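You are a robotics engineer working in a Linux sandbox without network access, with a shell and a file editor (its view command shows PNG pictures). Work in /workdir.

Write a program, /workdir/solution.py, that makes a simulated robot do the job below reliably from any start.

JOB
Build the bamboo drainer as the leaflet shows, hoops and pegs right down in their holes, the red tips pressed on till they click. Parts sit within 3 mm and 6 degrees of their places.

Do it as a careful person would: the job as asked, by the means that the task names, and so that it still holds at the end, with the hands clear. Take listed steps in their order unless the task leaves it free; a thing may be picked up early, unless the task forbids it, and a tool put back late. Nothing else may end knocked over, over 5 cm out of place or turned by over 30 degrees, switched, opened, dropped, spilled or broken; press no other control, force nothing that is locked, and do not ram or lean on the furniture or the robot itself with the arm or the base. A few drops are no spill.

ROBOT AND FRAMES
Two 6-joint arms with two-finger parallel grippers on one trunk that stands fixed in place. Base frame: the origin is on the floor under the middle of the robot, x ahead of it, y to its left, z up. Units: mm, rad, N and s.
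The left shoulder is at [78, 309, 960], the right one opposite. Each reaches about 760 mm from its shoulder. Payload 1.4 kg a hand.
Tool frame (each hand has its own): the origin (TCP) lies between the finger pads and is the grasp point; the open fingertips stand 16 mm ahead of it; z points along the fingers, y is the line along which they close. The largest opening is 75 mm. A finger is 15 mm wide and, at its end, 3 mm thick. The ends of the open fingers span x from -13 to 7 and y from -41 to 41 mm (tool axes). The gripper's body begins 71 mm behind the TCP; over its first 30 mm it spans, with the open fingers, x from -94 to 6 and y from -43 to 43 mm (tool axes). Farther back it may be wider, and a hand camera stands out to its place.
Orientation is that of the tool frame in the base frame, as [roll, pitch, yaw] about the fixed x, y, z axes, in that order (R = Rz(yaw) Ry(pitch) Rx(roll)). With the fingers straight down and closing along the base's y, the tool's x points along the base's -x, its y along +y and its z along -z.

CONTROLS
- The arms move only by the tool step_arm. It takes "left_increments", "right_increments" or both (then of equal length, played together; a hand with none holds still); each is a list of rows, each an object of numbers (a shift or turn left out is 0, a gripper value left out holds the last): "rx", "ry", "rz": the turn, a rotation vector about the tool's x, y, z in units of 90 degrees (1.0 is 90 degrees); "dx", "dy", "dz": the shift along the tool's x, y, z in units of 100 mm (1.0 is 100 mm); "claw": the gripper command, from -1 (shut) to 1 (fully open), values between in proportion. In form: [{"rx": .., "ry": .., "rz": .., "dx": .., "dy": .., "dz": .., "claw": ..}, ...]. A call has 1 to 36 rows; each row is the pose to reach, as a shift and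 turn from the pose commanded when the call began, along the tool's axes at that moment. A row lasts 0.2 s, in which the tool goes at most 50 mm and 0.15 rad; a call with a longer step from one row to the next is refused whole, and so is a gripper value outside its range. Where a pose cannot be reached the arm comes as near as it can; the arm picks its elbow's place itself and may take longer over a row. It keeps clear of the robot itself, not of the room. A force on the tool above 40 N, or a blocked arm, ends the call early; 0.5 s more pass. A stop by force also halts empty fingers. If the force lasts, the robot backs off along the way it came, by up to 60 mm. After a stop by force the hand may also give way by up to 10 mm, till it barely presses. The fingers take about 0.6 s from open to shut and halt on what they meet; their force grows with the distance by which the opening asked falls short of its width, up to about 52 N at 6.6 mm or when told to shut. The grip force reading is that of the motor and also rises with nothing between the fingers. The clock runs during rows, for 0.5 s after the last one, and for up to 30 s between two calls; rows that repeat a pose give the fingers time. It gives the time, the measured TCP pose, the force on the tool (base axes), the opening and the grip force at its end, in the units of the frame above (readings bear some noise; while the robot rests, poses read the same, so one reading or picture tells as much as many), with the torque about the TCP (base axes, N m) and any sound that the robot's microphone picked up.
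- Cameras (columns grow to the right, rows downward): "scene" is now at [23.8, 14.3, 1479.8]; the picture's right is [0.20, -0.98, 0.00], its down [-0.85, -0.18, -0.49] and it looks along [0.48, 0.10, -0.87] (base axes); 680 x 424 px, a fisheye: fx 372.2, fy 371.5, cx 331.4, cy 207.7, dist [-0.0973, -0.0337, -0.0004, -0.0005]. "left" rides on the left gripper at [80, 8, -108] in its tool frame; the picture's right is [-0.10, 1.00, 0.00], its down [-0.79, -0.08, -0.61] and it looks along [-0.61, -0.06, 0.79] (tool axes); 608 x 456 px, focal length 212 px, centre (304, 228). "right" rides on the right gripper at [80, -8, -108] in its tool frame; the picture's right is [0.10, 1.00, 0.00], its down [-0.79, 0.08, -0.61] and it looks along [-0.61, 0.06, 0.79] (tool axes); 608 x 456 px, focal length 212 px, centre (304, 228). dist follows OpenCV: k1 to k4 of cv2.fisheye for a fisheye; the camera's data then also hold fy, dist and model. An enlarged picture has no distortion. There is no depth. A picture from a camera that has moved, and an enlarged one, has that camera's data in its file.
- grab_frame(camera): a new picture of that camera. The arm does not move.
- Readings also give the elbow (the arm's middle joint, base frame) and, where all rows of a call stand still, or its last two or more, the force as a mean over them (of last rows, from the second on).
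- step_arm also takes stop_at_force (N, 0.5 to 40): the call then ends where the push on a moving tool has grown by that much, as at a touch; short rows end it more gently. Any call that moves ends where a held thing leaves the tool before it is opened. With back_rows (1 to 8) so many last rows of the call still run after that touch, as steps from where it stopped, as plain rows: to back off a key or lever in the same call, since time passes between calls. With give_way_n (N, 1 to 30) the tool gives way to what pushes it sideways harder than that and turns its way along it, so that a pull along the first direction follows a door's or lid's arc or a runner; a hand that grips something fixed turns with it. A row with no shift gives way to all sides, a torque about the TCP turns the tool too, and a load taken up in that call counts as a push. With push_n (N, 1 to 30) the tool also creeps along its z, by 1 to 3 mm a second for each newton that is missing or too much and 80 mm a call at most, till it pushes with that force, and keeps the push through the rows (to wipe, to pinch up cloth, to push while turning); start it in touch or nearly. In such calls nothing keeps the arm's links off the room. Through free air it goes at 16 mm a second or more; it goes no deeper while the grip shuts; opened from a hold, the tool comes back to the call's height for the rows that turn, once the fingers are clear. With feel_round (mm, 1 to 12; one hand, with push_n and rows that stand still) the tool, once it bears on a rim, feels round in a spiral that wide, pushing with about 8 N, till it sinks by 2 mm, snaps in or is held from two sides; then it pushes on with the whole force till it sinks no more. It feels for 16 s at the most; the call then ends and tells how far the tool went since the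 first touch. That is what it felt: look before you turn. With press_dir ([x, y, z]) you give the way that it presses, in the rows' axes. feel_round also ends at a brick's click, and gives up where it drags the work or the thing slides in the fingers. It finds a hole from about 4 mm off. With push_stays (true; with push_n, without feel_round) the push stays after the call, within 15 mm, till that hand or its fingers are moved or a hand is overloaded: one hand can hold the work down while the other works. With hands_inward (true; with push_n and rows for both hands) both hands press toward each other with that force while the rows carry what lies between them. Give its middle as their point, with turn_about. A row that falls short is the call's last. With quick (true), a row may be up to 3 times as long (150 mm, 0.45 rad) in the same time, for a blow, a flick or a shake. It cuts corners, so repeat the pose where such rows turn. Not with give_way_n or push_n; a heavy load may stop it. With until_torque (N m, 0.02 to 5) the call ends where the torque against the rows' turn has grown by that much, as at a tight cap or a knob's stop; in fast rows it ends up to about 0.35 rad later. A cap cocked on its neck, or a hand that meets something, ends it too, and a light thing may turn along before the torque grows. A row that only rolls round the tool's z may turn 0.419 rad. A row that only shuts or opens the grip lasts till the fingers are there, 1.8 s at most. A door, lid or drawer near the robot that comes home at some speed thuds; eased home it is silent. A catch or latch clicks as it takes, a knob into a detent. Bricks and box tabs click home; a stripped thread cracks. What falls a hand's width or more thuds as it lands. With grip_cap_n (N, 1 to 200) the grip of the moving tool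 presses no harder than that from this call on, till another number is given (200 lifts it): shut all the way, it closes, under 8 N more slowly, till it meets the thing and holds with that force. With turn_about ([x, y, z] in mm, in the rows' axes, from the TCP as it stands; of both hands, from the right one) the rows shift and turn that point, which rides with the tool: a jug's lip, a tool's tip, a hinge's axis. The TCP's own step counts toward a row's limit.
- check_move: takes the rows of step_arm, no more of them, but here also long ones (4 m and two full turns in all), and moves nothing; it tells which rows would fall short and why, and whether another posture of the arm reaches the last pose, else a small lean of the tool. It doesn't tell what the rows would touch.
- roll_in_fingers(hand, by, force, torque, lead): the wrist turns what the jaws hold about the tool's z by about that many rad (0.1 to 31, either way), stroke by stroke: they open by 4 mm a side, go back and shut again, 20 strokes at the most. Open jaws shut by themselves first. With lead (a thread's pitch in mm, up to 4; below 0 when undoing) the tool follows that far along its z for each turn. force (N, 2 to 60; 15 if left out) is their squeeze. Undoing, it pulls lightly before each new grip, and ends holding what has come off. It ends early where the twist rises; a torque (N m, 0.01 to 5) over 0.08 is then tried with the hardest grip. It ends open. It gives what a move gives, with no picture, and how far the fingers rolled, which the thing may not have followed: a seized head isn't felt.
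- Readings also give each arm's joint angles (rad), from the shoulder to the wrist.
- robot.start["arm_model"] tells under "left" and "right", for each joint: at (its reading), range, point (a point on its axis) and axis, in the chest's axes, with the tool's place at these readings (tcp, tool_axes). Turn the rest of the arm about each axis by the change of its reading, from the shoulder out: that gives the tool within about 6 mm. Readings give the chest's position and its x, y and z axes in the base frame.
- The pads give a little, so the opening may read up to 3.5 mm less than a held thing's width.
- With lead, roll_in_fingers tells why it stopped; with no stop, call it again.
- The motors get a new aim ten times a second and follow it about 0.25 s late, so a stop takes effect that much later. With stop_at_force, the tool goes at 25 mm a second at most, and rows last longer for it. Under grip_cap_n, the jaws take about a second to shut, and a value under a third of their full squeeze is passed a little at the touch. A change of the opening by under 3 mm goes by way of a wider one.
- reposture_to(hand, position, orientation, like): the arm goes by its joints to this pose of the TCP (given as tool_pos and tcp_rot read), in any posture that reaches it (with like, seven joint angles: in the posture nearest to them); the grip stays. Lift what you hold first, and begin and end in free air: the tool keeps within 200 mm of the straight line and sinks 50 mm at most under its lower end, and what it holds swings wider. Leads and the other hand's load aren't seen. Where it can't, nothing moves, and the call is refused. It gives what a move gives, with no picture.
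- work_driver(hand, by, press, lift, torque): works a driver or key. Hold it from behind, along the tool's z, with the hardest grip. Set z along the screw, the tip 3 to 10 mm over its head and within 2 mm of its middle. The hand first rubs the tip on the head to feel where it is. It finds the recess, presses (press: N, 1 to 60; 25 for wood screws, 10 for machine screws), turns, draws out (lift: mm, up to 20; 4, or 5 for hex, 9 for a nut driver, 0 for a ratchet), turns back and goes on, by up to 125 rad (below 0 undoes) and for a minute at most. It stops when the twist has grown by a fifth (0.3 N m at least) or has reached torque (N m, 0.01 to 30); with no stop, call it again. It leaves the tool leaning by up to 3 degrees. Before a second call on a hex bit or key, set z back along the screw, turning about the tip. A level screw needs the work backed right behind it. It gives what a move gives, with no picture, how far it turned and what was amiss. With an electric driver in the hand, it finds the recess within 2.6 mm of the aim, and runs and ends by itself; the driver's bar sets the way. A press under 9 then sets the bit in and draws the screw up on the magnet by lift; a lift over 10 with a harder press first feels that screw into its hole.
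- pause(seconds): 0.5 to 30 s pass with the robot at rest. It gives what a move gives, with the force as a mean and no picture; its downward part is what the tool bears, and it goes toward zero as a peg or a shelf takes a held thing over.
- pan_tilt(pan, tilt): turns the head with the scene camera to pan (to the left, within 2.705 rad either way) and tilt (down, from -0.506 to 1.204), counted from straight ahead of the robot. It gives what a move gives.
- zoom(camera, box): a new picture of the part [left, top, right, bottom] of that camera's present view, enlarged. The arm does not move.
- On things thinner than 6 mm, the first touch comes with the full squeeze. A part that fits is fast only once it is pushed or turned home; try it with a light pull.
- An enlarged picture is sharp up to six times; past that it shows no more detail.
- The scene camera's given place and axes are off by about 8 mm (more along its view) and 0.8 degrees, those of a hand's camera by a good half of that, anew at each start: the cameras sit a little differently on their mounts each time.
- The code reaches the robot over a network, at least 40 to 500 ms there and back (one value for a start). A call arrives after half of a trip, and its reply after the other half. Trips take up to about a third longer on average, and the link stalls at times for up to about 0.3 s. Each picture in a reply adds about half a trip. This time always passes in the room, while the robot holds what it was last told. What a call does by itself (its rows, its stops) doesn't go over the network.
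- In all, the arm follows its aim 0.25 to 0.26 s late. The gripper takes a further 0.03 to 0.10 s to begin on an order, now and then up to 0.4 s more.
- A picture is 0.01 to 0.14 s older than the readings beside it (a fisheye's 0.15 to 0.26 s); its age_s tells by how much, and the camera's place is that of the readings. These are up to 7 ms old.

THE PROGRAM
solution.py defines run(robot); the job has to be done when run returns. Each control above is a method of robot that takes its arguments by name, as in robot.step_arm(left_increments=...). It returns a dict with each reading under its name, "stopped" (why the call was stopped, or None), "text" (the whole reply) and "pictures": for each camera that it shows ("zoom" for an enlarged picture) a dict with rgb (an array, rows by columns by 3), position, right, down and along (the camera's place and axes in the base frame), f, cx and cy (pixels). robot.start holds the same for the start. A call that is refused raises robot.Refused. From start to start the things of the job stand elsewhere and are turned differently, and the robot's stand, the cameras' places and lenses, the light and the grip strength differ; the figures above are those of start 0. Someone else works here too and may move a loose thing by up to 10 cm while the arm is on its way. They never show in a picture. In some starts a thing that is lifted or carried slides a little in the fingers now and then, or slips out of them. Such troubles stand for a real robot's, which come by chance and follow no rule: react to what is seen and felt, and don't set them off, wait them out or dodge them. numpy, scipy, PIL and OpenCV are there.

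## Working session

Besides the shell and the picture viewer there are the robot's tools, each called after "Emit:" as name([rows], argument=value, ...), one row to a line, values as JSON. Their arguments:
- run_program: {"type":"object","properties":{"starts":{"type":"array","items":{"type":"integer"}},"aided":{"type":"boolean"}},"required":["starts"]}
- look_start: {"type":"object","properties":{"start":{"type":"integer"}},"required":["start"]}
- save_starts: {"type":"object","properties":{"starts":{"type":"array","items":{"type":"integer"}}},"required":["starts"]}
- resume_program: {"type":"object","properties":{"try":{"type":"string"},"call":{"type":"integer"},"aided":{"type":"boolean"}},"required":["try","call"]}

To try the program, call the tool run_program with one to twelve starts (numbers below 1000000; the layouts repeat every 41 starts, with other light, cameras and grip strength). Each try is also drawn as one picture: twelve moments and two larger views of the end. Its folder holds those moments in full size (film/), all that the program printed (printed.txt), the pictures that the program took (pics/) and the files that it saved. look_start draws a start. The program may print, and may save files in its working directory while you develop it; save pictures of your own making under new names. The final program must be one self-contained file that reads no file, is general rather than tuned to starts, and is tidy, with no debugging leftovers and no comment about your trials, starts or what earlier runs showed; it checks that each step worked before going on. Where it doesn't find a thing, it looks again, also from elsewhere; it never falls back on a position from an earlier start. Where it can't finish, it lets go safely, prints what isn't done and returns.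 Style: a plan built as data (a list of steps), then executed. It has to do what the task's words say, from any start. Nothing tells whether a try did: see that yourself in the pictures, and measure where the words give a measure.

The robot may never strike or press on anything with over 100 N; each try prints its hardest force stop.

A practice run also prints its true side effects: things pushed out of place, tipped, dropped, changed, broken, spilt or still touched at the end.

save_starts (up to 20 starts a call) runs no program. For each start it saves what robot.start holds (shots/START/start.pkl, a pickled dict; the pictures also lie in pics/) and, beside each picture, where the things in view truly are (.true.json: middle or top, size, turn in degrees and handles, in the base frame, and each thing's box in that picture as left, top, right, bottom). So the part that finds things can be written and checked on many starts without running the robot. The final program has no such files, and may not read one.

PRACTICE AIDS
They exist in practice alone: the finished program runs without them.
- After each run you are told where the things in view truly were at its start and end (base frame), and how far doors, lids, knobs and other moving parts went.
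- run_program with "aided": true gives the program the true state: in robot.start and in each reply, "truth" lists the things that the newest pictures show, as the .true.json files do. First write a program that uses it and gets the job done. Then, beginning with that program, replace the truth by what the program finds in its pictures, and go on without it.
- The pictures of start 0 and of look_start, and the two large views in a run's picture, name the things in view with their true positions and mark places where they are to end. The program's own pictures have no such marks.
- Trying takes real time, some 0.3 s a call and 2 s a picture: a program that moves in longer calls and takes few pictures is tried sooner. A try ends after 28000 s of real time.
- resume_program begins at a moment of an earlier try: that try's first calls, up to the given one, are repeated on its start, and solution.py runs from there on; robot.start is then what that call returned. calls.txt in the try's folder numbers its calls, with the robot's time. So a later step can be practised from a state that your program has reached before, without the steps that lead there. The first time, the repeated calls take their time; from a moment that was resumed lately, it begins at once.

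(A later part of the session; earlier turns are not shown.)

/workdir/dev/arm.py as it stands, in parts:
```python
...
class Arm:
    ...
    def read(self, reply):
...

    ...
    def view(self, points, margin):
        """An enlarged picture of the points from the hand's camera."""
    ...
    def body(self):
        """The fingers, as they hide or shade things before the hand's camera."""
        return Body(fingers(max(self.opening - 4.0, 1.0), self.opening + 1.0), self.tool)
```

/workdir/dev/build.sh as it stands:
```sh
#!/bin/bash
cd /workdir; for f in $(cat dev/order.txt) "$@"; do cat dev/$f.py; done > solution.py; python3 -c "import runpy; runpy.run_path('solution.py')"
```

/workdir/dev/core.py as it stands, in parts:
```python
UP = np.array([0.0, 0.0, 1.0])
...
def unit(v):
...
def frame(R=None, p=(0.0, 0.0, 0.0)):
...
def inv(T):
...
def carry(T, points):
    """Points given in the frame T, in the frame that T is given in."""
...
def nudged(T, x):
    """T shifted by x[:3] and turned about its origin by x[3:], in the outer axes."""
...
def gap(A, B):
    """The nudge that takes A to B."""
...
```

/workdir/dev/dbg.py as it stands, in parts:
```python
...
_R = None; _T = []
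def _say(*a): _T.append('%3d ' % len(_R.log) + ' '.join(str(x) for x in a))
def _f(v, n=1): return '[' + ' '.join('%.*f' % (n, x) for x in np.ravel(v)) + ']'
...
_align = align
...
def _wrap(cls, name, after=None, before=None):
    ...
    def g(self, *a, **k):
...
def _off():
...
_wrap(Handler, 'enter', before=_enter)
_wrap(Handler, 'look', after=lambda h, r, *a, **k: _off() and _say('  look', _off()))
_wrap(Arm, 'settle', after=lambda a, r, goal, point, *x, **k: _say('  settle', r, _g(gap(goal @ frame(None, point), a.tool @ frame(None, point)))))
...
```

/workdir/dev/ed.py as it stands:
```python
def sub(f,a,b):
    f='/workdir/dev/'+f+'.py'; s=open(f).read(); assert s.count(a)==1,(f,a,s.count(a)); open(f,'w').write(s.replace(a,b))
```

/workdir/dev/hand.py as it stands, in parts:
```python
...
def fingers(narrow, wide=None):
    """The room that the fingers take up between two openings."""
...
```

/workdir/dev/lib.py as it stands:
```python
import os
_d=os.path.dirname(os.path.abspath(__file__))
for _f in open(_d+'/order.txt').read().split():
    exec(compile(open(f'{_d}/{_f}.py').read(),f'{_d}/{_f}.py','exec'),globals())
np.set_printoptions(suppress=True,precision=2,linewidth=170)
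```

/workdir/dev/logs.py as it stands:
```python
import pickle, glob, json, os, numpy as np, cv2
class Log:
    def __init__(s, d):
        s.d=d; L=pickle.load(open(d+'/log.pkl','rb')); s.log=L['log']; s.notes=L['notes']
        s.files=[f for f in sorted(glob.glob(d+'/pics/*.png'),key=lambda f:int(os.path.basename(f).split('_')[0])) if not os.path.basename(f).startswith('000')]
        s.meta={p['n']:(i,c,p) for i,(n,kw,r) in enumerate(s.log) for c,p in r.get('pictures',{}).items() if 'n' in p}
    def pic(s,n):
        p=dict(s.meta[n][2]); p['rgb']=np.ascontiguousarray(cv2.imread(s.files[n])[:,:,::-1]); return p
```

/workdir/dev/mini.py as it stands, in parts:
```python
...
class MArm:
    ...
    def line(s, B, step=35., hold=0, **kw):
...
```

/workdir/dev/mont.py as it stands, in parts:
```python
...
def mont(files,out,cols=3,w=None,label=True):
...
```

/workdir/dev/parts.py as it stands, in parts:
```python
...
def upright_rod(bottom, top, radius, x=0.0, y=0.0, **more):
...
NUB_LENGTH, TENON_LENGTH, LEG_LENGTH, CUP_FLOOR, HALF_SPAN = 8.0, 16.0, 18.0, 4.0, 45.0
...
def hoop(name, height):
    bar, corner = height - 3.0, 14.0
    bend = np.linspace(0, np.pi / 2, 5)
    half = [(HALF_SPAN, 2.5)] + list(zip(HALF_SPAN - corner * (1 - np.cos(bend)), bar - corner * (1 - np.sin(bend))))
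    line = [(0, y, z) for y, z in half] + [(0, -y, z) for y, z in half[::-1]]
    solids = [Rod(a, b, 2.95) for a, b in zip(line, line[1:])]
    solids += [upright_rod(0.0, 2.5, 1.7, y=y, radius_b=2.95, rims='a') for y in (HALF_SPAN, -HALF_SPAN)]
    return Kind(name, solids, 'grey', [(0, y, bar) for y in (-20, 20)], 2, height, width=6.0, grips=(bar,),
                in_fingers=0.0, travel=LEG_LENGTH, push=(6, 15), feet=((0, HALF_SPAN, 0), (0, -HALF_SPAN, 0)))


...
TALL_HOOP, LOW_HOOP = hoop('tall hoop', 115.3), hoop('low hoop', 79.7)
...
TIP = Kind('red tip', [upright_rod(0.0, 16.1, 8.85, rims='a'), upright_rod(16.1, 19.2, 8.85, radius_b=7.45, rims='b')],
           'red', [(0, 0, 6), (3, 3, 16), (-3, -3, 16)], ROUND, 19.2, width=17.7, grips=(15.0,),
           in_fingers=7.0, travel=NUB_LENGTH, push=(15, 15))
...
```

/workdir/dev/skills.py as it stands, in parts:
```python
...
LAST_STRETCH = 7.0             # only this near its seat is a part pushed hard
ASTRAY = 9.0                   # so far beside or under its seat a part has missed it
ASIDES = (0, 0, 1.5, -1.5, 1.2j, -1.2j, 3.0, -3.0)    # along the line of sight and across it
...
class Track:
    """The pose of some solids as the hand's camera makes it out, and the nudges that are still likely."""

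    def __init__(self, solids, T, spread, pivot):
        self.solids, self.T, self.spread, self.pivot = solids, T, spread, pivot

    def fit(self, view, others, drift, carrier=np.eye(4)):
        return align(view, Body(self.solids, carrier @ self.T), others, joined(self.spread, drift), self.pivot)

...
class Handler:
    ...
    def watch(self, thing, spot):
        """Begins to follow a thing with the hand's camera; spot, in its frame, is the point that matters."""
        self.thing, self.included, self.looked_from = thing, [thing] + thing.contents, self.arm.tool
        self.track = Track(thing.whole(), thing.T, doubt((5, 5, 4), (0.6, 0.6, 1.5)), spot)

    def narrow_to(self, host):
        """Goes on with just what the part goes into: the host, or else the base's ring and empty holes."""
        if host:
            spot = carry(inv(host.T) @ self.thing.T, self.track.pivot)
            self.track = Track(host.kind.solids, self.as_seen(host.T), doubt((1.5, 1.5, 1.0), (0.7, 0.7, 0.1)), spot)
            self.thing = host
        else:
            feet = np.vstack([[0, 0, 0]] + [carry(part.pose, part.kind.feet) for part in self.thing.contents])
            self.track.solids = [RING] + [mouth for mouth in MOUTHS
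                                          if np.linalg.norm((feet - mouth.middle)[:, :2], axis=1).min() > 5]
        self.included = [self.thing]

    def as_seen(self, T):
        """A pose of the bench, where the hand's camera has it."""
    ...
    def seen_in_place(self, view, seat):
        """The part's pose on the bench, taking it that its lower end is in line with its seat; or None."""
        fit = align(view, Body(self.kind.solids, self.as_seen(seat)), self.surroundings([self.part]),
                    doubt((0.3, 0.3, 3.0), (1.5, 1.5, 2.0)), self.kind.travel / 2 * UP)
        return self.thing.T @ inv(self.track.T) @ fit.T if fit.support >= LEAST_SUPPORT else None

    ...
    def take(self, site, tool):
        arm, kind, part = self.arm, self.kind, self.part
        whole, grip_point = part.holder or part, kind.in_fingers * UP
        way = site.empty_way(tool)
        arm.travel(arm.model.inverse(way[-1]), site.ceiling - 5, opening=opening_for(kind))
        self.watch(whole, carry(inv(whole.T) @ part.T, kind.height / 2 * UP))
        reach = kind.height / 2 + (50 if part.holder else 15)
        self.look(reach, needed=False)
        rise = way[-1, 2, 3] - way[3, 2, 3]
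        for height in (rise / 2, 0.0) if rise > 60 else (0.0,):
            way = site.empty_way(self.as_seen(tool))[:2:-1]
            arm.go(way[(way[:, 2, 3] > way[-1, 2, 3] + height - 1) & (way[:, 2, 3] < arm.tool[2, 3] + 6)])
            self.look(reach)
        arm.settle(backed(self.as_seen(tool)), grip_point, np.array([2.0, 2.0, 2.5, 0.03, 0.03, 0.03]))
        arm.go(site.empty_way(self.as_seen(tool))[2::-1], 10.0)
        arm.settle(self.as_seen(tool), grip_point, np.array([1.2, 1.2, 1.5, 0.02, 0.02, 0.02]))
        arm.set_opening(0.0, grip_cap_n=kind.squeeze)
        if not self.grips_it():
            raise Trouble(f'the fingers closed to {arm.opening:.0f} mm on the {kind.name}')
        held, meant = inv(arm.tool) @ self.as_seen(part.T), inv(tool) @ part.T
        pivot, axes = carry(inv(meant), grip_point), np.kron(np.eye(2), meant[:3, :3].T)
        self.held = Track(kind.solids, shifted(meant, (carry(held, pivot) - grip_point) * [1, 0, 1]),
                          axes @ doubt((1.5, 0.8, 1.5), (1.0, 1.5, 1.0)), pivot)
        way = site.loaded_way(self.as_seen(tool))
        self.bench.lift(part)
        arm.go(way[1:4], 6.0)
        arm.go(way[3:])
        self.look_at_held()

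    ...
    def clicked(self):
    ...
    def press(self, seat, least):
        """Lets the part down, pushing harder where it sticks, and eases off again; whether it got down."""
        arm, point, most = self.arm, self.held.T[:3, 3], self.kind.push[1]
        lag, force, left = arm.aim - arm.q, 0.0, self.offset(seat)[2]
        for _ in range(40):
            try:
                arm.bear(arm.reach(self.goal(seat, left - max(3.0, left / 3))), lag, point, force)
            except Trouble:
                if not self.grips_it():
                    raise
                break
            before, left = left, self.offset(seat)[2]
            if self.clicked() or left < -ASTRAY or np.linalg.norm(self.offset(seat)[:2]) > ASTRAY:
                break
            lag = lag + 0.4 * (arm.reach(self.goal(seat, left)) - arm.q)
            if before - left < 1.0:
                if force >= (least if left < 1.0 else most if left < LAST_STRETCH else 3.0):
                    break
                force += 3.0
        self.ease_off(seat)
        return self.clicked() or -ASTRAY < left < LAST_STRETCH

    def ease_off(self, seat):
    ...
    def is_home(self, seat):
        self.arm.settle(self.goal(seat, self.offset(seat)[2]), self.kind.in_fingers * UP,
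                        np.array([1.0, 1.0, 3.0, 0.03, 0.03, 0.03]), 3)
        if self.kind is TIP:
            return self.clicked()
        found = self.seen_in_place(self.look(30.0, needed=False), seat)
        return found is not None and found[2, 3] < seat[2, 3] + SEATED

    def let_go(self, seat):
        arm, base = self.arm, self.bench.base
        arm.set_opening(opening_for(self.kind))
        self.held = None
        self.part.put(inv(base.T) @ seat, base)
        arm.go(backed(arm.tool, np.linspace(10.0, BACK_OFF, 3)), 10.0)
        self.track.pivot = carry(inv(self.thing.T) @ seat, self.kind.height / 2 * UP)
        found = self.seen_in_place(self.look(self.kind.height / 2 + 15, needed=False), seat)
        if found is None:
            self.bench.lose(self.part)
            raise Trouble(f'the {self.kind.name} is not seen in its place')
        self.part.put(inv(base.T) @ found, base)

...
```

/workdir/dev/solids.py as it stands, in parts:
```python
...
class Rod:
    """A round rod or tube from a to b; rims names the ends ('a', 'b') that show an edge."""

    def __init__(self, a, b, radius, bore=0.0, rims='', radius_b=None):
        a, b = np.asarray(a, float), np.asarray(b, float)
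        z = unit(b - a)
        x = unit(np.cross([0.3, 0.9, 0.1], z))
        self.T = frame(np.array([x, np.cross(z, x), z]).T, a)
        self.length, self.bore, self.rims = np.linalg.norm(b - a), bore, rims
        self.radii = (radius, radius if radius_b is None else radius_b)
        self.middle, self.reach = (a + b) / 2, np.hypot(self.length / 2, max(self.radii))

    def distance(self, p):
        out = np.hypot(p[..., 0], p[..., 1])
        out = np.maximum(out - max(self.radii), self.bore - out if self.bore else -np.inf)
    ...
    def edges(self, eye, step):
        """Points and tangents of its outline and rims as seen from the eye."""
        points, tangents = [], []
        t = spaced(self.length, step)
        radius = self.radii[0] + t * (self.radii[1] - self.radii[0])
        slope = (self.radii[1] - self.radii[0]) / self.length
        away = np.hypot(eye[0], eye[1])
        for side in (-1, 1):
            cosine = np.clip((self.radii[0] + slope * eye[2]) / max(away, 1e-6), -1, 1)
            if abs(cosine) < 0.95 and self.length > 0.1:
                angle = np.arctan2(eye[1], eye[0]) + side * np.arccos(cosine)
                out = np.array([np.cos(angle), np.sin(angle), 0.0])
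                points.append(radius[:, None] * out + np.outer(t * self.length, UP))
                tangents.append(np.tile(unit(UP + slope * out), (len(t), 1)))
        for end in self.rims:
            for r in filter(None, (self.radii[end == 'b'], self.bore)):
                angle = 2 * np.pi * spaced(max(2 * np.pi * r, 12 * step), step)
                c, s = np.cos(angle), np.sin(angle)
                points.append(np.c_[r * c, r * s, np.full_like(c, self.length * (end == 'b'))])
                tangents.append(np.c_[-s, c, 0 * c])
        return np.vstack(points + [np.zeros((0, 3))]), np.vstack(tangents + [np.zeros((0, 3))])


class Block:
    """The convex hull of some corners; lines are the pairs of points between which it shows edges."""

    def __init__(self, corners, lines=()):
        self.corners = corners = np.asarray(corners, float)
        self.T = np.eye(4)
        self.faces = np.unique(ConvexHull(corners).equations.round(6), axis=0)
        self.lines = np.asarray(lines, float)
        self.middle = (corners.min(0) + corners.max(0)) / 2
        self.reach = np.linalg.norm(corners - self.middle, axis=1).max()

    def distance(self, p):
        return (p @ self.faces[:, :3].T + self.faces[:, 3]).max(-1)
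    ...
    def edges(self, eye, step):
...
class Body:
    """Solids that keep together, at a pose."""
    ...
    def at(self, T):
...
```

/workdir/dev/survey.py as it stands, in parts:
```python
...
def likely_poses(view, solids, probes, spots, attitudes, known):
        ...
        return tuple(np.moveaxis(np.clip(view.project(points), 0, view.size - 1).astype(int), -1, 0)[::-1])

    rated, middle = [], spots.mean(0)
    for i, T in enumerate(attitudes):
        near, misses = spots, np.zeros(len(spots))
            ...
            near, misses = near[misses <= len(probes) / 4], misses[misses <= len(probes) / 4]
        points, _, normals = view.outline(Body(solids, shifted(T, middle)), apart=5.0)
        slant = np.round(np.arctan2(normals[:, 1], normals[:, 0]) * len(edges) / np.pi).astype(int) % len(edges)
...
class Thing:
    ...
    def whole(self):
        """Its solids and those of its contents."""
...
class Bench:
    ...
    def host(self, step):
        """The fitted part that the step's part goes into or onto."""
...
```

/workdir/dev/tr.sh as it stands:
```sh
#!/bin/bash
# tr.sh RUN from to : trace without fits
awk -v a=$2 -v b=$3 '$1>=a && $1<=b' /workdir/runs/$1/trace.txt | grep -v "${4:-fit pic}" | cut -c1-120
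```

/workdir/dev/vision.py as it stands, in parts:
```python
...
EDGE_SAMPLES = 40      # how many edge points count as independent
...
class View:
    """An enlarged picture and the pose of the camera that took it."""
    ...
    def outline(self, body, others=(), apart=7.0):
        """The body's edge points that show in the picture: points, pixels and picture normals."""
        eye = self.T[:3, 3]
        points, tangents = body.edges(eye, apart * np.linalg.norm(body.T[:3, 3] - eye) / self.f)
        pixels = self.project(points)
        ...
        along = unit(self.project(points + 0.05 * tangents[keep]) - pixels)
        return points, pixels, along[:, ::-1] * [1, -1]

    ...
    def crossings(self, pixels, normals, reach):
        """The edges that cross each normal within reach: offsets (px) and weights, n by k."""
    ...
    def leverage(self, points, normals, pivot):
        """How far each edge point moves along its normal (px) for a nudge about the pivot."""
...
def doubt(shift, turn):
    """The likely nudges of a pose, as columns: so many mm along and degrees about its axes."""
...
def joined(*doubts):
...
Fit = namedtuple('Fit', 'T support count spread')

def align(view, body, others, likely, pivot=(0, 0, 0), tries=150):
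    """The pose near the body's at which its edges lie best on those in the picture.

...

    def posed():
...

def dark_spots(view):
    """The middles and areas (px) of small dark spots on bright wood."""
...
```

Emit:
run_program(starts=[5,0,1,2])

```text
start 5: the program ran to its end; ended at 455 s after 293 calls; force stops 0; side effects: drainer cup is still touched; picture: runs/020_start5/film.png
truly, at the start (base frame, mm): drainer base middle [422.0, 27.0, 758.0], turned -23.0 degrees; tall plate hoop middle [358.0, 356.0, 801.0], turned -75.0 degrees; tall plate hoop middle [380.0, 271.0, 801.0], turned -75.0 degrees; low plate hoop middle [347.0, 399.0, 783.0], turned -75.0 degrees; low plate hoop middle [369.0, 314.0, 783.0], turned -75.0 degrees; cutlery cup middle [438.0, 421.0, 805.0], turned 111.0 degrees; cup divider middle [505.0, 326.0, 815.0], turned -75.0 degrees; long cup peg middle [484.0, -258.0, 810.0], turned -85.0 degrees; long cup peg middle [489.0, -328.0, 810.0], turned -85.0 degrees; short cup peg middle [419.0, -263.0, 790.0], turned -85.0 degrees; short cup peg middle [425.0, -333.0, 790.0], turned -85.0 degrees; peg tip middle [339.0, -239.0, 770.0], turned 110.0 degrees; peg tip middle [360.0, -338.0, 770.0], turned 95.0 degrees; peg tip middle [289.0, -266.0, 770.0], turned 94.0 degrees; peg tip middle [308.0, -342.0, 770.0], turned 95.0 degrees; hoop packing middle [421.0, 350.0, 750.0], turned -75.0 degrees
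truly, at the end (base frame, mm): drainer base middle [422.0, 27.0, 758.0], turned -23.0 degrees; tall plate hoop middle [324.0, 69.0, 805.0], turned 157.0 degrees; tall plate hoop middle [296.0, 81.0, 805.0], turned 157.0 degrees; low plate hoop middle [383.0, 44.0, 787.0], turned 157.0 degrees; low plate hoop middle [354.0, 57.0, 787.0], turned 157.0 degrees; cutlery cup middle [436.0, 420.0, 952.0], turned 111.0 degrees; cup divider middle [505.0, 326.0, 815.0], turned -75.0 degrees; long cup peg middle [484.0, -258.0, 810.0], turned -85.0 degrees; long cup peg middle [489.0, -328.0, 810.0], turned -85.0 degrees; short cup peg middle [419.0, -263.0, 790.0], turned -85.0 degrees; short cup peg middle [425.0, -333.0, 790.0], turned -85.0 degrees; peg tip middle [339.0, -239.0, 770.0], turned 110.0 degrees; peg tip middle [360.0, -338.0, 770.0], turned 95.0 degrees; peg tip middle [289.0, -266.0, 770.0], turned 94.0 degrees; peg tip middle [308.0, -342.0, 770.0], turned 95.0 degrees; hoop packing middle [421.0, 350.0, 750.0], turned -75.0 degrees
TypeError: 'NoneType' object is not subscriptable

start 0: the program ran to its end; ended at 514 s after 357 calls; force stops 0; side effects: drainer cup is still touched; picture: runs/020_start0/film.png
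truly, at the start (base frame, mm): drainer base middle [499.0, -68.0, 758.0], turned 95.0 degrees; tall plate hoop middle [504.0, 266.0, 801.0], turned -85.0 degrees; tall plate hoop middle [511.0, 178.0, 801.0], turned -85.0 degrees; low plate hoop middle [500.0, 310.0, 783.0], turned -85.0 degrees; low plate hoop middle [507.0, 222.0, 783.0], turned -85.0 degrees; cutlery cup middle [636.0, 300.0, 805.0], turned -85.0 degrees; cup divider middle [674.0, 231.0, 815.0], turned 85.0 degrees; long cup peg middle [591.0, -359.0, 810.0], turned -99.0 degrees; long cup peg middle [581.0, -428.0, 810.0], turned -99.0 degrees; short cup peg middle [527.0, -349.0, 790.0], turned -99.0 degrees; short cup peg middle [517.0, -418.0, 790.0], turned -99.0 degrees; peg tip middle [463.0, -339.0, 770.0], turned 81.0 degrees; peg tip middle [452.0, -408.0, 770.0], turned 81.0 degrees; peg tip middle [405.0, -299.0, 770.0], turned -86.0 degrees; peg tip middle [377.0, -402.0, 770.0], turned 131.0 degrees; peg packing middle [502.0, -381.0, 750.0], turned -99.0 degrees
truly, at the end (base frame, mm): drainer base middle [499.0, -68.0, 758.0], turned 95.0 degrees; tall plate hoop middle [513.0, -208.0, 805.0], turned -85.0 degrees; tall plate hoop middle [509.0, -176.0, 805.0], turned -85.0 degrees; low plate hoop middle [504.0, -112.0, 787.0], turned -85.0 degrees; low plate hoop middle [507.0, -142.0, 787.0], turned -85.0 degrees; cutlery cup middle [632.0, 299.0, 954.0], turned -86.0 degrees; cup divider middle [673.0, 231.0, 815.0], turned 85.0 degrees; long cup peg middle [591.0, -359.0, 810.0], turned -99.0 degrees; long cup peg middle [581.0, -428.0, 810.0], turned -99.0 degrees; short cup peg middle [527.0, -349.0, 790.0], turned -99.0 degrees; short cup peg middle [517.0, -418.0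, 790.0], turned -99.0 degrees; peg tip middle [463.0, -339.0, 770.0], turned 81.0 degrees; peg tip middle [452.0, -408.0, 770.0], turned 81.0 degrees; peg tip middle [405.0, -299.0, 770.0], turned -86.0 degrees; peg tip middle [377.0, -402.0, 770.0], turned 131.0 degrees; hoop packing middle [564.0, 250.0, 750.0], turned -86.0 degrees
TypeError: 'NoneType' object is not subscriptable

start 1: the program ran to its end; ended at 832 s after 521 calls; force stops 0; side effects: drainer hoop0 is still touched; picture: runs/020_start1/film.png
truly, at the start (base frame, mm): drainer base middle [487.0, -4.0, 758.0], turned 42.0 degrees; tall plate hoop middle [435.0, 306.0, 801.0], turned -87.0 degrees; tall plate hoop middle [440.0, 218.0, 801.0], turned -87.0 degrees; low plate hoop middle [433.0, 350.0, 783.0], turned -87.0 degrees; low plate hoop middle [437.0, 262.0, 783.0], turned -87.0 degrees; cutlery cup middle [596.0, 329.0, 805.0], turned 62.0 degrees; cup divider middle [573.0, 246.0, 815.0], turned -87.0 degrees; long cup peg middle [569.0, -325.0, 810.0], turned -101.0 degrees; long cup peg middle [555.0, -394.0, 810.0], turned -101.0 degrees; short cup peg middle [492.0, -382.0, 790.0], turned -101.0 degrees; peg tip middle [428.0, -389.0, 770.0], turned -98.0 degrees; peg tip middle [426.0, -291.0, 770.0], turned 16.0 degrees; peg tip middle [377.0, -360.0, 770.0], turned 79.0 degrees; peg packing middle [479.0, -344.0, 750.0], turned -101.0 degrees; hoop packing middle [496.0, 287.0, 750.0], turned -87.0 degrees
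truly, at the end (base frame, mm): drainer base middle [487.0, -4.0, 758.0], turned 42.0 degrees; tall plate hoop middle [249.0, 495.0, 1101.0], turned -49.0 degrees; tall plate hoop middle [440.0, 218.0, 801.0], turned -87.0 degrees; low plate hoop middle [433.0, 350.0, 783.0], turned -87.0 degrees; low plate hoop middle [437.0, 262.0, 783.0], turned -87.0 degrees; cutlery cup middle [596.0, 329.0, 805.0], turned 62.0 degrees; cup divider middle [573.0, 246.0, 815.0], turned -87.0 degrees; long cup peg middle [569.0, -325.0, 810.0], turned -101.0 degrees; long cup peg middle [555.0, -394.0, 810.0], turned -101.0 degrees; short cup peg middle [505.0, -313.0, 790.0], turned -101.0 degrees; short cup peg middle [492.0, -382.0, 790.0], turned -101.0 degrees; peg tip middle [469.0, -284.0, 770.0], turned 114.0 degrees; peg tip middle [428.0, -389.0, 770.0], turned -98.0 degrees; peg tip middle [426.0, -291.0, 770.0], turned 16.0 degrees; peg tip middle [377.0, -360.0, 770.0], turned 79.0 degrees
Step 2: the tall hoop does not go into its place.
Step 2: the tall hoop does not go into its place.
Step 2: the tall hoop does not go into its place.
<run_path>.Trouble: gave up

start 2: the program ran to its end; ended at 558 s after 307 calls; force stops 0; side effects: drainer cup is still touched; picture: runs/020_start2/film.png
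truly, at the start (base frame, mm): drainer base middle [431.0, 0.0, 758.0], turned -174.0 degrees; tall plate hoop middle [338.0, 257.0, 801.0], turned -80.0 degrees; tall plate hoop middle [353.0, 170.0, 801.0], turned -80.0 degrees; low plate hoop middle [331.0, 301.0, 783.0], turned -80.0 degrees; low plate hoop middle [345.0, 214.0, 783.0], turned -80.0 degrees; cutlery cup middle [473.0, 326.0, 805.0], turned -64.0 degrees; cup divider middle [458.0, 218.0, 815.0], turned 3.0 degrees; long cup peg middle [473.0, -320.0, 810.0], turned -83.0 degrees; long cup peg middle [482.0, -390.0, 810.0], turned -83.0 degrees; short cup peg middle [409.0, -329.0, 790.0], turned -83.0 degrees; short cup peg middle [418.0, -398.0, 790.0], turned -83.0 degrees; peg tip middle [347.0, -309.0, 770.0], turned 22.0 degrees; peg tip middle [379.0, -420.0, 770.0], turned 73.0 degrees; peg tip middle [293.0, -343.0, 770.0], turned 97.0 degrees; peg tip middle [302.0, -413.0, 770.0], turned 97.0 degrees; hoop packing middle [401.0, 246.0, 750.0], turned -80.0 degrees
truly, at the end (base frame, mm): drainer base middle [431.0, 0.0, 758.0], turned -174.0 degrees; tall plate hoop middle [568.0, 15.0, 805.0], turned -174.0 degrees; tall plate hoop middle [536.0, 11.0, 805.0], turned -174.0 degrees; low plate hoop middle [506.0, 8.0, 787.0], turned -174.0 degrees; low plate hoop middle [472.0, 5.0, 787.0], turned -174.0 degrees; cutlery cup middle [473.0, 324.0, 952.0], turned -64.0 degrees; cup divider middle [458.0, 218.0, 815.0], turned 3.0 degrees; long cup peg middle [473.0, -320.0, 810.0], turned -83.0 degrees; long cup peg middle [482.0, -390.0, 810.0], turned -83.0 degrees; short cup peg middle [409.0, -329.0, 790.0], turned -83.0 degrees; short cup peg middle [418.0, -398.0, 790.0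], turned -83.0 degrees; peg tip middle [347.0, -309.0, 770.0], turned 22.0 degrees; peg tip middle [379.0, -420.0, 770.0], turned 73.0 degrees; peg tip middle [293.0, -343.0, 770.0], turned 97.0 degrees; peg tip middle [302.0, -413.0, 770.0], turned 97.0 degrees; hoop packing middle [401.0, 246.0, 750.0], turned -80.0 degrees
TypeError: 'NoneType' object is not subscriptable
```

```bash
cd /workdir; python3 dev/sum.py 020 | cut -c1-400; tail -22 runs/020_start5/trace.txt | cut -c1-110 | head -30
```

```text
020_start0 
  75 tall hoop: e51 (-0.8|1.4,0.1) (-1.3|2.9,-0.4) 
  128 tall hoop: e44 (1.4|1.2,0.4) (-1.5|3.1,0.2) 
  182 low hoop: e39 e38 e39 e40 (-0.5|1.8,0.9) (0.2|0.0,0.1) 
  263 low hoop: e31 e31 e32 e33 (-0.0|1.3,0.6) (0.5|2.8,0.6) 
  343 cup:
    File "solution.py", line 46, in inv / Rt = np.swapaxes(T[..., :3, :3], -1, -2) / ~^^^^^^^^^^^^^ / TypeError: 'NoneType' object is not subscriptable /  / 
020_start1 
  72 tall hoop: e19 e19 e19 e19 e19 e19 e18 e19 231 T: the tall hoop does not go into its place e21 e22 e21 e21 e21 e21 e22 e22 360 T: the tall hoop does not go into its place e20 e21 e21 e21 e21 e21 e21 (4.4|0.6,0.5) e21 520 T: the tall hoop does not go into its place
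    ~~~~~~~~~^^^^^^^^^^^^^^^^^^^ / File "solution.py", line 1540, in carry_out / raise Trouble('gave up') / <run_path>.Trouble: gave up /  / 
020_start2 
  83 tall hoop: e31 (-1.3|-0.4,1.2) (-2.4|-0.0,0.2) 
  129 tall hoop: e24 (-1.2|0.5,-0.5) (-2.6|0.4,0.3) 
  175 low hoop: e22 (-0.2|-0.1,2.4) (0.1|-0.6,2.6) 
  220 low hoop: e18 e18 (1.7|1.3,1.7) (-0.2|1.0,1.6) (-0.4|0.5,0.2) 
  296 cup:
    File "solution.py", line 46, in inv / Rt = np.swapaxes(T[..., :3, :3], -1, -2) / ~^^^^^^^^^^^^^ / TypeError: 'NoneType' object is not subscriptable /  / 
020_start5 
  69 tall hoop: e6 (0.5|0.3,1.0) (-0.5|0.0,0.1) 
  114 tall hoop: e7 e7 (-0.0|0.6,0.5) (-0.3|1.1,1.6) 
  171 low hoop: e11 e11 (1.0|-0.2,0.5) (0.1|-0.6,0.2) 
  234 low hoop: e12 e12 (-0.9|0.0,-0.2) (-1.0|-0.1,-0.2) 
  284 cup:
    File "solution.py", line 46, in inv / Rt = np.swapaxes(T[..., :3, :3], -1, -2) / ~^^^^^^^^^^^^^ / TypeError: 'NoneType' object is not subscriptable /  / 
  File "solution.py", line 1608, in g
    r = f(self, *a, **k)
  File "solution.py", line 1371, in take
    self.look_at_held()
    ~~~~~~~~~~~~~~~~~^^
  File "solution.py", line 1323, in look_at_held
    fit, slid = (self.held.fit(close, self.surroundings(), axes @ drift, tool)
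    ^^^^^^^^^
  File "solution.py", line 1323, in <genexpr>
    fit, slid = (self.held.fit(close, self.surroundings(), axes @ drift, tool)
                                      ~~~~~~~~~~~~~~~~~^^
  File "solution.py", line 1298, in surroundings
    return [body.at(self.as_seen(body.T)) for body in self.bench.bodies(but)] + [self.arm.body()]
                    ~~~~~~~~~~~~^^^^^^^^
  File "solution.py", line 1295, in as_seen
    return self.track.T @ inv(self.thing.T) @ T
                          ~~~^^^^^^^^^^^^^^
  File "solution.py", line 46, in inv
    Rt = np.swapaxes(T[..., :3, :3], -1, -2)
                     ~^^^^^^^^^^^^^
TypeError: 'NoneType' object is not subscriptable
```

```bash
cd /workdir; dev/tr.sh 020_start1 72 135 XXX | cut -c1-100 | grep -v "solids 13 " | head -50; grep "solids 13 " runs/020_start1/trace.txt | head -12 | cut -c1-100
```

```text
 72 TAKE tall hoop [439 308 740] lean 21
 74    fit pic 34 solids 53 sup 0.89 n 456 moved [0.0 -0.8 -1.3][0.1 0.2 0.0]
 76    fit pic 35 solids 53 sup 0.90 n 415 moved [-0.3 0.1 -0.0][0.0 -0.0 0.0]
 76   settle True [-0.6 -0.6 0.0][-0.1 0.1 -0.1]
 79   settle True [0.5 0.1 -0.8][-0.0 0.2 0.1]
 80   opening 5.1 grip 60.4
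 83 FIT (-138.15, 0.0, -18.0)
 86    fit pic 37 solids 14 sup 0.93 n 116 moved [-0.4 -0.9 2.1][0.6 0.5 0.1]
 88    fit pic 39 solids 14 sup 0.90 n 184 moved [1.7 1.4 -0.9][-0.2 -0.0 0.2]
 90    fit pic 40 solids 14 sup 0.87 n 176 moved [-0.0 0.3 0.0][-0.1 0.0 0.0]
 90  enter lean 19 [-0.3 -1.6 36.4][-0.2 -0.4 -0.3]
 92   settle True [-0.0 0.2 0.4][0.0 -0.5 0.1]
 93   look [-0.5 -0.1 24.3][0.2 -0.2 0.1]
 94   settle True [-0.6 -0.0 0.3][0.1 -0.2 0.0]
 95   wriggle [-0.5 0.6 11.0][0.1 0.1 0.0] F [-2 1 4]
 96   bear 0.0 [-0.3 0.5 10.9][0.1 0.1 0.0] F [1 -2 6]
 97   bear 3.0 [-1.0 -0.0 10.7][-0.0 0.0 -0.1] F [3 -4 10]
 98   bear 0.0 [0.7 -1.0 11.8][-0.2 -0.1 0.0] F [2 -3 1]
 99   bear 0.0 [0.5 -1.5 7.3][-0.2 -0.0 -0.3] F [-5 6 -0]
100   bear 0.0 [0.6 -1.5 4.6][-0.2 -0.0 -0.3] F [-1 3 1]
101   bear 0.0 [0.5 -1.2 3.2][-0.2 -0.0 -0.3] F [1 0 1]
102   bear 0.0 [0.9 -1.3 -0.8][-0.3 -0.1 -0.3] F [-0 -0 1]
103   bear 0.0 [0.6 -1.1 -2.9][-0.2 -0.0 -0.2] F [1 -2 1]
104   bear 0.0 [0.7 -1.3 -3.9][-0.2 -0.0 -0.2] F [-0 -1 1]
105   bear 0.0 [0.1 -0.9 -7.2][-0.1 -0.1 -0.3] F [-5 7 -1]
106   bear 0.0 [0.6 -1.0 -7.2][-0.2 -0.1 -0.2] F [-2 1 3]
107   bear 3.0 [0.3 -0.7 -7.7][-0.1 -0.1 -0.2] F [-3 4 5]
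108   bear 6.0 [0.1 -0.3 -8.1][-0.0 0.0 -0.2] F [-1 -0 9]
109   bear 9.0 [-0.6 0.1 -8.9][0.1 0.1 -0.1] F [-1 0 12]
110   bear 12.0 [-1.7 1.5 -9.8][0.2 0.2 -0.1] F [-4 4 14]
111   bear 0.0 [-0.2 -0.1 -7.7][-0.0 0.0 -0.0] F [-3 2 2]
112   go [0.5 -0.7 17.3][0.0 0.2 -0.1] F [-2 4 -2]
112  enter lean 19 [0.5 -0.7 17.3][0.0 0.2 -0.1]
113   settle True [-0.1 0.5 -0.9][0.4 0.3 -0.2]
114   look [0.1 -0.4 23.5][-0.1 0.2 -0.2]
115   settle True [-0.8 0.6 0.1][-0.1 0.4 0.1]
116   wriggle [-1.2 -0.3 14.9][-0.1 0.1 0.1] F [0 -1 -1]
117   bear 0.0 [0.3 -1.8 13.5][-0.2 -0.2 0.1] F [-1 3 -0]
118   bear 0.0 [1.0 -1.1 12.5][-0.3 -0.2 0.3] F [2 -3 1]
119   bear 0.0 [0.6 -0.8 11.9][-0.2 -0.2 0.3] F [2 -3 0]
120   bear 3.0 [-0.3 -0.1 10.3][-0.1 -0.0 0.1] F [2 -4 3]
121   bear 3.0 [-0.2 0.2 10.1][-0.1 -0.0 0.1] F [4 -4 4]
122   bear 0.0 [0.2 -1.4 13.7][-0.2 -0.2 0.1] F [0 0 -1]
123   bear 0.0 [1.1 -0.7 12.3][-0.2 -0.2 0.3] F [3 -3 1]
124   bear 0.0 [-0.3 0.0 10.8][-0.1 -0.0 0.2] F [1 -3 1]
125   bear 0.0 [-0.6 0.1 10.5][0.0 0.0 0.0] F [-2 3 0]
126   bear 3.0 [0.1 0.9 9.8][-0.1 -0.1 0.1] F [2 -1 4]
127   bear 0.0 [0.9 -0.6 14.0][-0.3 -0.1 0.1] F [4 -6 0]
128   go [0.8 -0.4 23.1][-0.2 -0.1 0.1] F [-4 4 -2]
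128  enter lean 19 [0.8 -0.4 23.1][-0.2 -0.1 0.1]
 83    fit pic 36 solids 13 sup 0.94 n 102 moved [0.5 0.5 -0.2][0.6 -0.3 0.6]
 83    fit pic 36 solids 13 sup 0.95 n 102 moved [0.5 0.5 -2.5][0.6 -0.6 0.6]
 85    fit pic 37 solids 13 sup 0.85 n 79 moved [-0.1 -0.3 0.4][-0.2 -0.2 -0.2]
 85    fit pic 37 solids 13 sup 0.95 n 66 moved [-0.2 -1.2 -1.0][-0.6 -0.7 -1.0]
 86    fit pic 38 solids 13 sup 0.83 n 102 moved [-0.1 -0.2 0.5][-0.1 -0.1 -0.2]
 86    fit pic 38 solids 13 sup 0.94 n 86 moved [-0.2 -1.2 -2.0][-0.3 -0.5 -1.0]
 88    fit pic 39 solids 13 sup 0.93 n 66 moved [-0.3 -0.0 -1.4][-0.0 -0.0 -0.3]
 88    fit pic 39 solids 13 sup 0.95 n 66 moved [-0.9 0.3 -3.5][-0.5 -0.4 -0.7]
 90    fit pic 40 solids 13 sup 0.94 n 66 moved [-0.1 -0.1 -1.0][0.1 0.0 -0.2]
 90    fit pic 40 solids 13 sup 0.96 n 66 moved [-0.7 0.1 -3.3][-0.2 -0.2 -0.6]
 93    fit pic 41 solids 13 sup 0.93 n 90 moved [-0.2 0.1 -0.9][0.1 0.1 -0.1]
 93    fit pic 41 solids 13 sup 0.94 n 90 moved [-0.7 0.3 -2.3][0.1 0.1 -0.5]
```

```bash
cd /workdir; python3 dev/ov.py 020_start1 /tmp/a.png 2 608 36 41 38 41r
```

```text
(no output)
```

View /tmp/a.png

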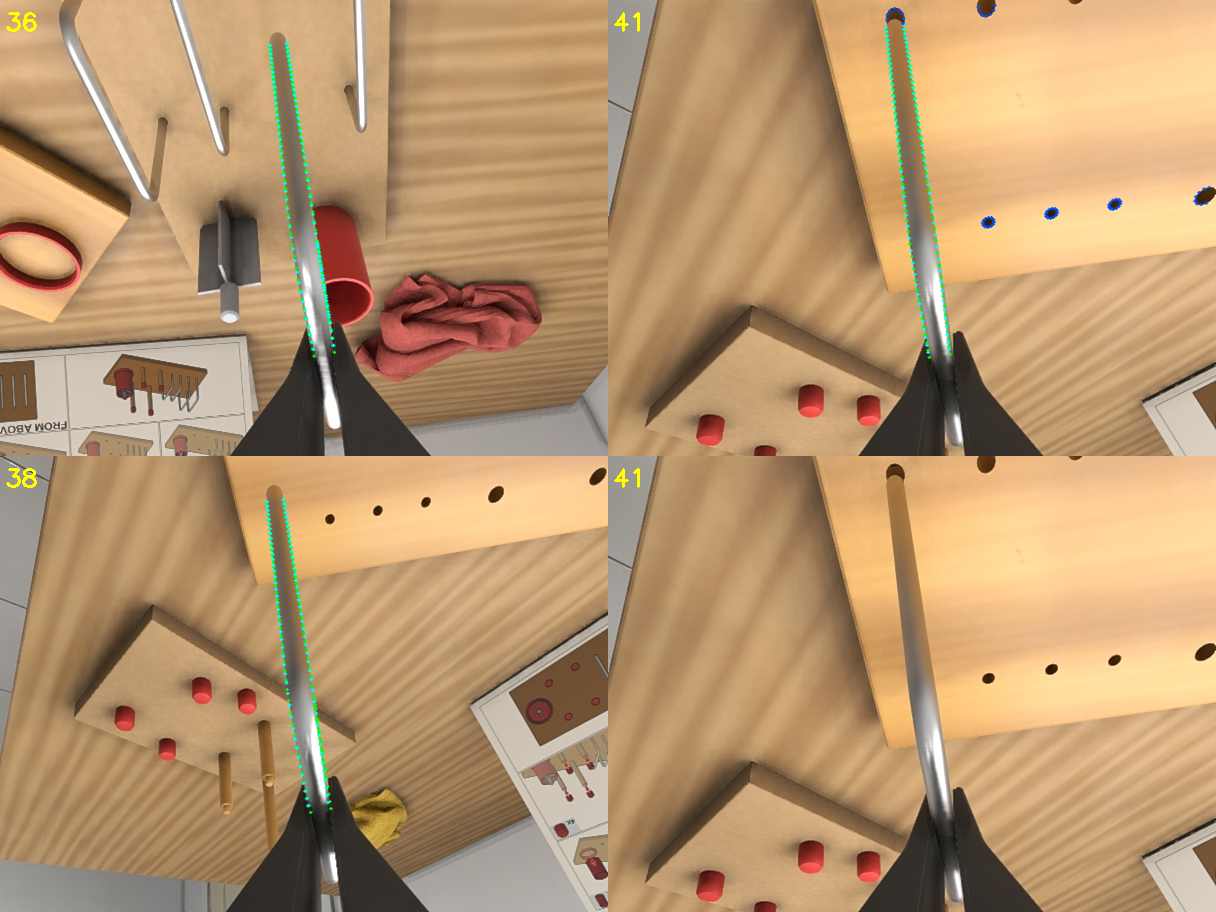

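```bash
cd /workdir/dev; python3 - <<'E'
from ed import sub
sub('solids',"""    \"\"\"A round rod or tube from a to b; rims names the ends ('a', 'b') that show an edge.\"\"\"

    def __init__(self, a, b, radius, bore=0.0, rims='', radius_b=None):
""","""    \"\"\"A round rod or tube from a to b; rims names the ends ('a', 'b') that show an edge.
    At a bend, the rims show only where they are part of the outline.\"\"\"
    swells = np.array([1.0, 1.0, 0.0])

    def __init__(self, a, b, radius, bore=0.0, rims='', radius_b=None, bend=False):
""")
sub('solids',"self.length, self.bore, self.rims = np.linalg.norm(b - a), bore, rims","self.length, self.bore, self.rims, self.bend = np.linalg.norm(b - a), bore, rims, bend")
sub('solids',"""                c, s = np.cos(angle), np.sin(angle)
""","""                if self.bend and abs(unit(eye)[2]) < 0.978:
                    continue
                c, s = np.cos(angle), np.sin(angle)
""")
sub('solids',"""it shows edges.\"\"\"

""","""it shows edges.\"\"\"
    swells = np.zeros(3)

""")
sub('solids',"""        points, tangents = [], []
        for solid in self.solids:
            T = self.T @ solid.T
            p, t = solid.edges(carry(inv(T), eye), step)
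            points.append(carry(T, p))
            tangents.append(t @ T[:3, :3].T)
        return np.vstack(points), np.vstack(tangents)
""","""        \"\"\"Edge points as seen from the eye, their tangents, and the way they go if the body is thicker.\"\"\"
        found = []
        for solid in self.solids:
            T = self.T @ solid.T
            p, t = solid.edges(carry(inv(T), eye), step)
            found.append([carry(T, p), t @ T[:3, :3].T, unit(p * solid.swells) @ T[:3, :3].T])
        return np.concatenate(found, 1) if len(found) == 1 else [np.vstack(each) for each in zip(*found)]
""")
sub('solids',"return np.concatenate(found, 1) if len(found) == 1 else [np.vstack","return [np.vstack")
sub('vision',"""points, pixels and picture normals.\"\"\"""","""points, pixels, picture normals, swelling.\"\"\"""")
sub('vision',"points, tangents = body.edges(eye, apart","points, tangents, swelling = body.edges(eye, apart")
sub('vision',"return points, pixels, along[:, ::-1] * [1, -1]","return points, pixels, along[:, ::-1] * [1, -1], swelling[keep]")
sub('survey',"points, _, normals = view.outline(","points, _, normals, _ = view.outline(")
s=open('vision.py').read()
a=s.index("def align("); b=s.index("def dark_spots")
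s=s[:a]+'''def align(view, body, others, likely, pivot=(0, 0, 0), tries=150, swell=0.08):
    """The pose near the body's at which its edges lie best on those in the picture.

    likely: the likely nudges about the pivot, both in the body's frame; others may hide it; its rods may
    look thicker or thinner by swell.  Gives the pose, the share of edge points that lie on an edge, their
    number, and the nudges that are still likely."""
    axes = np.kron(np.eye(2), body.T[:3, :3])
    centre = frame(None, carry(body.T, pivot))
    state, chance = np.zeros(7), np.random.default_rng(0)

    def posed():
        return nudged(centre, axes @ likely @ state[:6]) @ inv(centre) @ body.T

    for play, count in ((1e3, tries), (3.0, tries // 2), (1e-3, 0), (1e-3, 0)):
        points, pixels, normals, swelling = view.outline(body.at(posed()), others)
        if len(points) < 8:
            return Fit(body.T, 0.0, len(points), likely)
        J = view.leverage(points, normals, carry(posed(), pivot))
        J = np.c_[J @ axes @ likely, swell * (J[:, :3] * swelling).sum(1)]
        scatter = np.linalg.cholesky(np.linalg.inv(J.T @ J / (len(J) * play ** 2) + np.eye(7)))
        typical = np.percentile(np.linalg.norm(J @ scatter, axis=1), 80)
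        offsets, weights = view.crossings(pixels + state[6] * J[:, 6:] * normals, normals,
                                          int(np.clip(3 * typical + 4, 4, 70)))
        steps = np.vstack([np.zeros(7), 1.2 * chance.normal(size=(count, 7)) @ scatter.T])
        worth = min(1.0, EDGE_SAMPLES / len(J))
        for width in np.geomspace(max(typical / 3, 1.5), 1.2, 8):
            merit = weights * np.exp(-0.5 * ((offsets - (steps @ J.T)[..., None]) / width) ** 2)
            targets, merit = offsets[np.arange(len(J)), merit.argmax(2)], merit.max(2)
            rating = worth * merit.sum(1) - 0.25 * ((state + steps) ** 2).sum(1)
            firmness = 2 * worth * merit / width ** 2
            H = (firmness[:, None] * J.T) @ J + np.eye(7)
            steps = np.linalg.solve(H, ((firmness * targets) @ J - state)[..., None])[..., 0]
            best = np.argsort(-rating)[:max(1, int(len(steps) * 0.7))]
            steps = steps[best]
        state = state + steps[0]
    spread = likely @ np.linalg.cholesky(np.linalg.inv(H[best[0]])[:6, :6])
    return Fit(posed(), merit[best[0]].mean(), len(J), spread)


'''+s[b:]
open('vision.py','w').write(s)
sub('parts',"""    solids = [Rod(a, b, 2.95) for a, b in zip(line, line[1:])]
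    solids += [upright_rod(0.0, 2.5, 1.7, y=y, radius_b=2.95, rims='a') for y in (HALF_SPAN, -HALF_SPAN)]
""","""    solids = [Rod(a, b, 2.95, rims='ab', bend=True) for a, b in zip(line, line[1:])]
    solids += [upright_rod(0.0, 2.5, 1.7, y=y, radius_b=2.95, rims='ab') for y in (HALF_SPAN, -HALF_SPAN)]
""")
sub('arm',"fingers(max(self.opening - 4.0, 1.0), self.opening + 1.0)","fingers(self.opening - np.clip(self.opening - 8.0, -0.8, 4.0), self.opening + 1.0)")
sub('skills',"""    def __init__(self, solids, T, spread, pivot):
        self.solids, self.T, self.spread, self.pivot = solids, T, spread, pivot
""","""    def __init__(self, solids, T, spread, pivot, swell=0.08):
        self.solids, self.T, self.spread, self.pivot, self.swell = solids, T, spread, pivot, swell
""")
sub('skills',"""others, joined(self.spread, drift), self.pivot)""","""others, joined(self.spread, drift), self.pivot,
                     swell=self.swell)""")
sub('skills',"""(1.0, 1.5, 1.0)), pivot)""","""(1.0, 1.5, 1.0)), pivot, swell=0.3)""")
sub('skills',"""self.kind.travel / 2 * UP)
        return self.thing.T @ inv""","""self.kind.travel / 2 * UP, swell=0.3)
        return self.anchor @ inv""")
sub('skills',"""        self.track = Track(thing.whole(), thing.T, doubt((5, 5, 4), (0.6, 0.6, 1.5)), spot)
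""","""        self.anchor, self.track = thing.T, Track(thing.whole(), thing.T, doubt((4, 4, 2), (0.5, 0.5, 1.5)), spot)
""")
sub('skills',"""            self.thing = host
""","""            self.thing, self.anchor = host, host.T
""")
sub('skills',"spot = carry(inv(host.T) @ self.thing.T, self.track.pivot)","spot = carry(inv(host.T) @ self.anchor, self.track.pivot)")
sub('skills',"return self.track.T @ inv(self.thing.T) @ T","return self.track.T @ inv(self.anchor) @ T")
sub('skills',"carry(inv(self.thing.T) @ seat, self.kind.height","carry(inv(self.anchor) @ seat, self.kind.height")
sub('skills',"""        return self.clicked() or -ASTRAY < left < LAST_STRETCH
""","""        return self.clicked() if self.kind is TIP else left < LAST_STRETCH
""")
sub('skills',"""        if self.kind is TIP:
            return self.clicked()
        found""","""        if self.kind is TIP:
            return True
        found""")
sub('skills',"ASTRAY = 9.0 ","ASTRAY = 10.0")
sub('dbg',"""def align(view, body, others, likely, pivot=(0, 0, 0), tries=150):
    f = _align(view, body, others, likely, pivot, tries)""","""def align(view, body, others, likely, pivot=(0, 0, 0), tries=150, swell=0.08):
    f = _align(view, body, others, likely, pivot, tries, swell)""")
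sub('dbg',"""_wrap(Handler, 'look', after=lambda h, r, *a, **k: _off() and _say('  look', _off()))""",
"""def _truth(h):
    t = next((r['truth'] for _, _, r in _R.log[::-1] if 'truth' in r), None)
    if not t or h.held is None: return ''
    me = carry(h.arm.tool @ h.held.T, h.kind.height / 2 * UP); key = h.kind.name.split()[-1]
    mine = [x for x in t if x['name'].split()[-1] == key]
    if not mine: return ''
    x = min(mine, key=lambda x: np.linalg.norm(x['centre'] - me))
    b = _R.start['truth']; b = next((y for y in b if y['name'] == 'drainer base'), None)
    if b is None: return ''
    c = np.array(b['centre']) + [0, 0, 6.5]; seen = h.as_seen(h.bench.base.T)
    T = seen @ inv(frame(h.bench.base.T[:3, :3], c))
    return 'ERR ' + _f(me - carry(T, x['centre'])) + ' tilt true %s mine %.0f' % (x['tilt'], np.degrees(np.arccos(min(1, (h.arm.tool @ h.held.T)[2, 2]))))
_wrap(Handler, 'look', after=lambda h, r, *a, **k: h.held is not None and _say('  look', _off(), _truth(h)))""")
E
cd ..; dev/build.sh rec dbg; cat > dev/t5.py <<'E'
import sys; sys.path.insert(0,'dev')
from lib import *; from logs import Log; from mont import mont
L=Log('runs/020_start1'); ims=[]; T0=None; sp=None
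for n in (36,38,39,40,41):
    f=[x for x in L.notes if x[1]=='fit' and x[2]==n][0]; c=[x for x in L.notes if x[1]=='ctx' and x[2]==n][0]
    tool,op,likely,pivot=c[4:8]; view=View(L.pic(n),f[7])
    if T0 is None: H=T0=inv(tool)@f[6]; sp=likely
    oth=[Body(fingers(op+.8,op+1),tool)]; ax=np.kron(np.eye(2),H[:3,:3].T)
    r=align(view,Body(TALL_HOOP.solids,tool@H),oth,joined(sp,ax@doubt((.2,.1,.2),(.1,.2,.1))),pivot,swell=.3)
    w=align(view,Body(TALL_HOOP.solids,tool@H),oth,joined(sp,ax@doubt((4,.5,4),(1.5,6,2))),pivot,swell=.3)
    H=inv(tool)@r.T; sp=r.spread; g=gap(tool@T0,r.T); g2=gap(r.T,w.T)
    print(n,'%.2f %d'%(r.support,r.count),g[:3].round(1),np.degrees(g[3:]).round(1),'| %.2f'%w.support,g2[:3].round(1),np.degrees(g2[3:]).round(1))
    im=view.rgb.copy()
    for p in view.outline(Body(TALL_HOOP.solids,r.T),oth)[1]: cv2.circle(im,(int((p[0]-.5)*8),int((p[1]-.5)*8)),6,(0,255,0),-1,cv2.LINE_AA,3)
    if n in(36,38,41): ims.append(im[:,200:400])
mont(ims,'/tmp/a.png',3,400,False)
E
python3 dev/t5.py
```

```text
36 0.89 109 [0.6 1.3 0.1] [ 0.6 -0.2  0.2] | 0.90 [-0.1 -0.  -0.1] [-0.   0.3  0. ]
38 0.90 110 [1.3 0.3 0.1] [ 0.3 -0.6  0.2] | 0.93 [-0.1 -0.2 -0.3] [ 0.  -0.1 -0.3]
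39 0.89 88 [ 1.4  0.2 -0.1] [ 0.2 -0.7  0. ] | 0.91 [-0.  -0.3 -0.4] [-0.2 -0.2 -0.3]
40 0.89 90 [ 1.4  0.2 -0.2] [ 0.2 -0.7 -0. ] | 0.91 [-0.1 -0.3 -0.5] [ 0.   0.  -0.3]
41 0.94 118 [ 1.3  0.3 -0.2] [ 0.3 -0.6 -0. ] | 0.94 [-0.1  0.2  0. ] [0.3 0.3 0. ]
```

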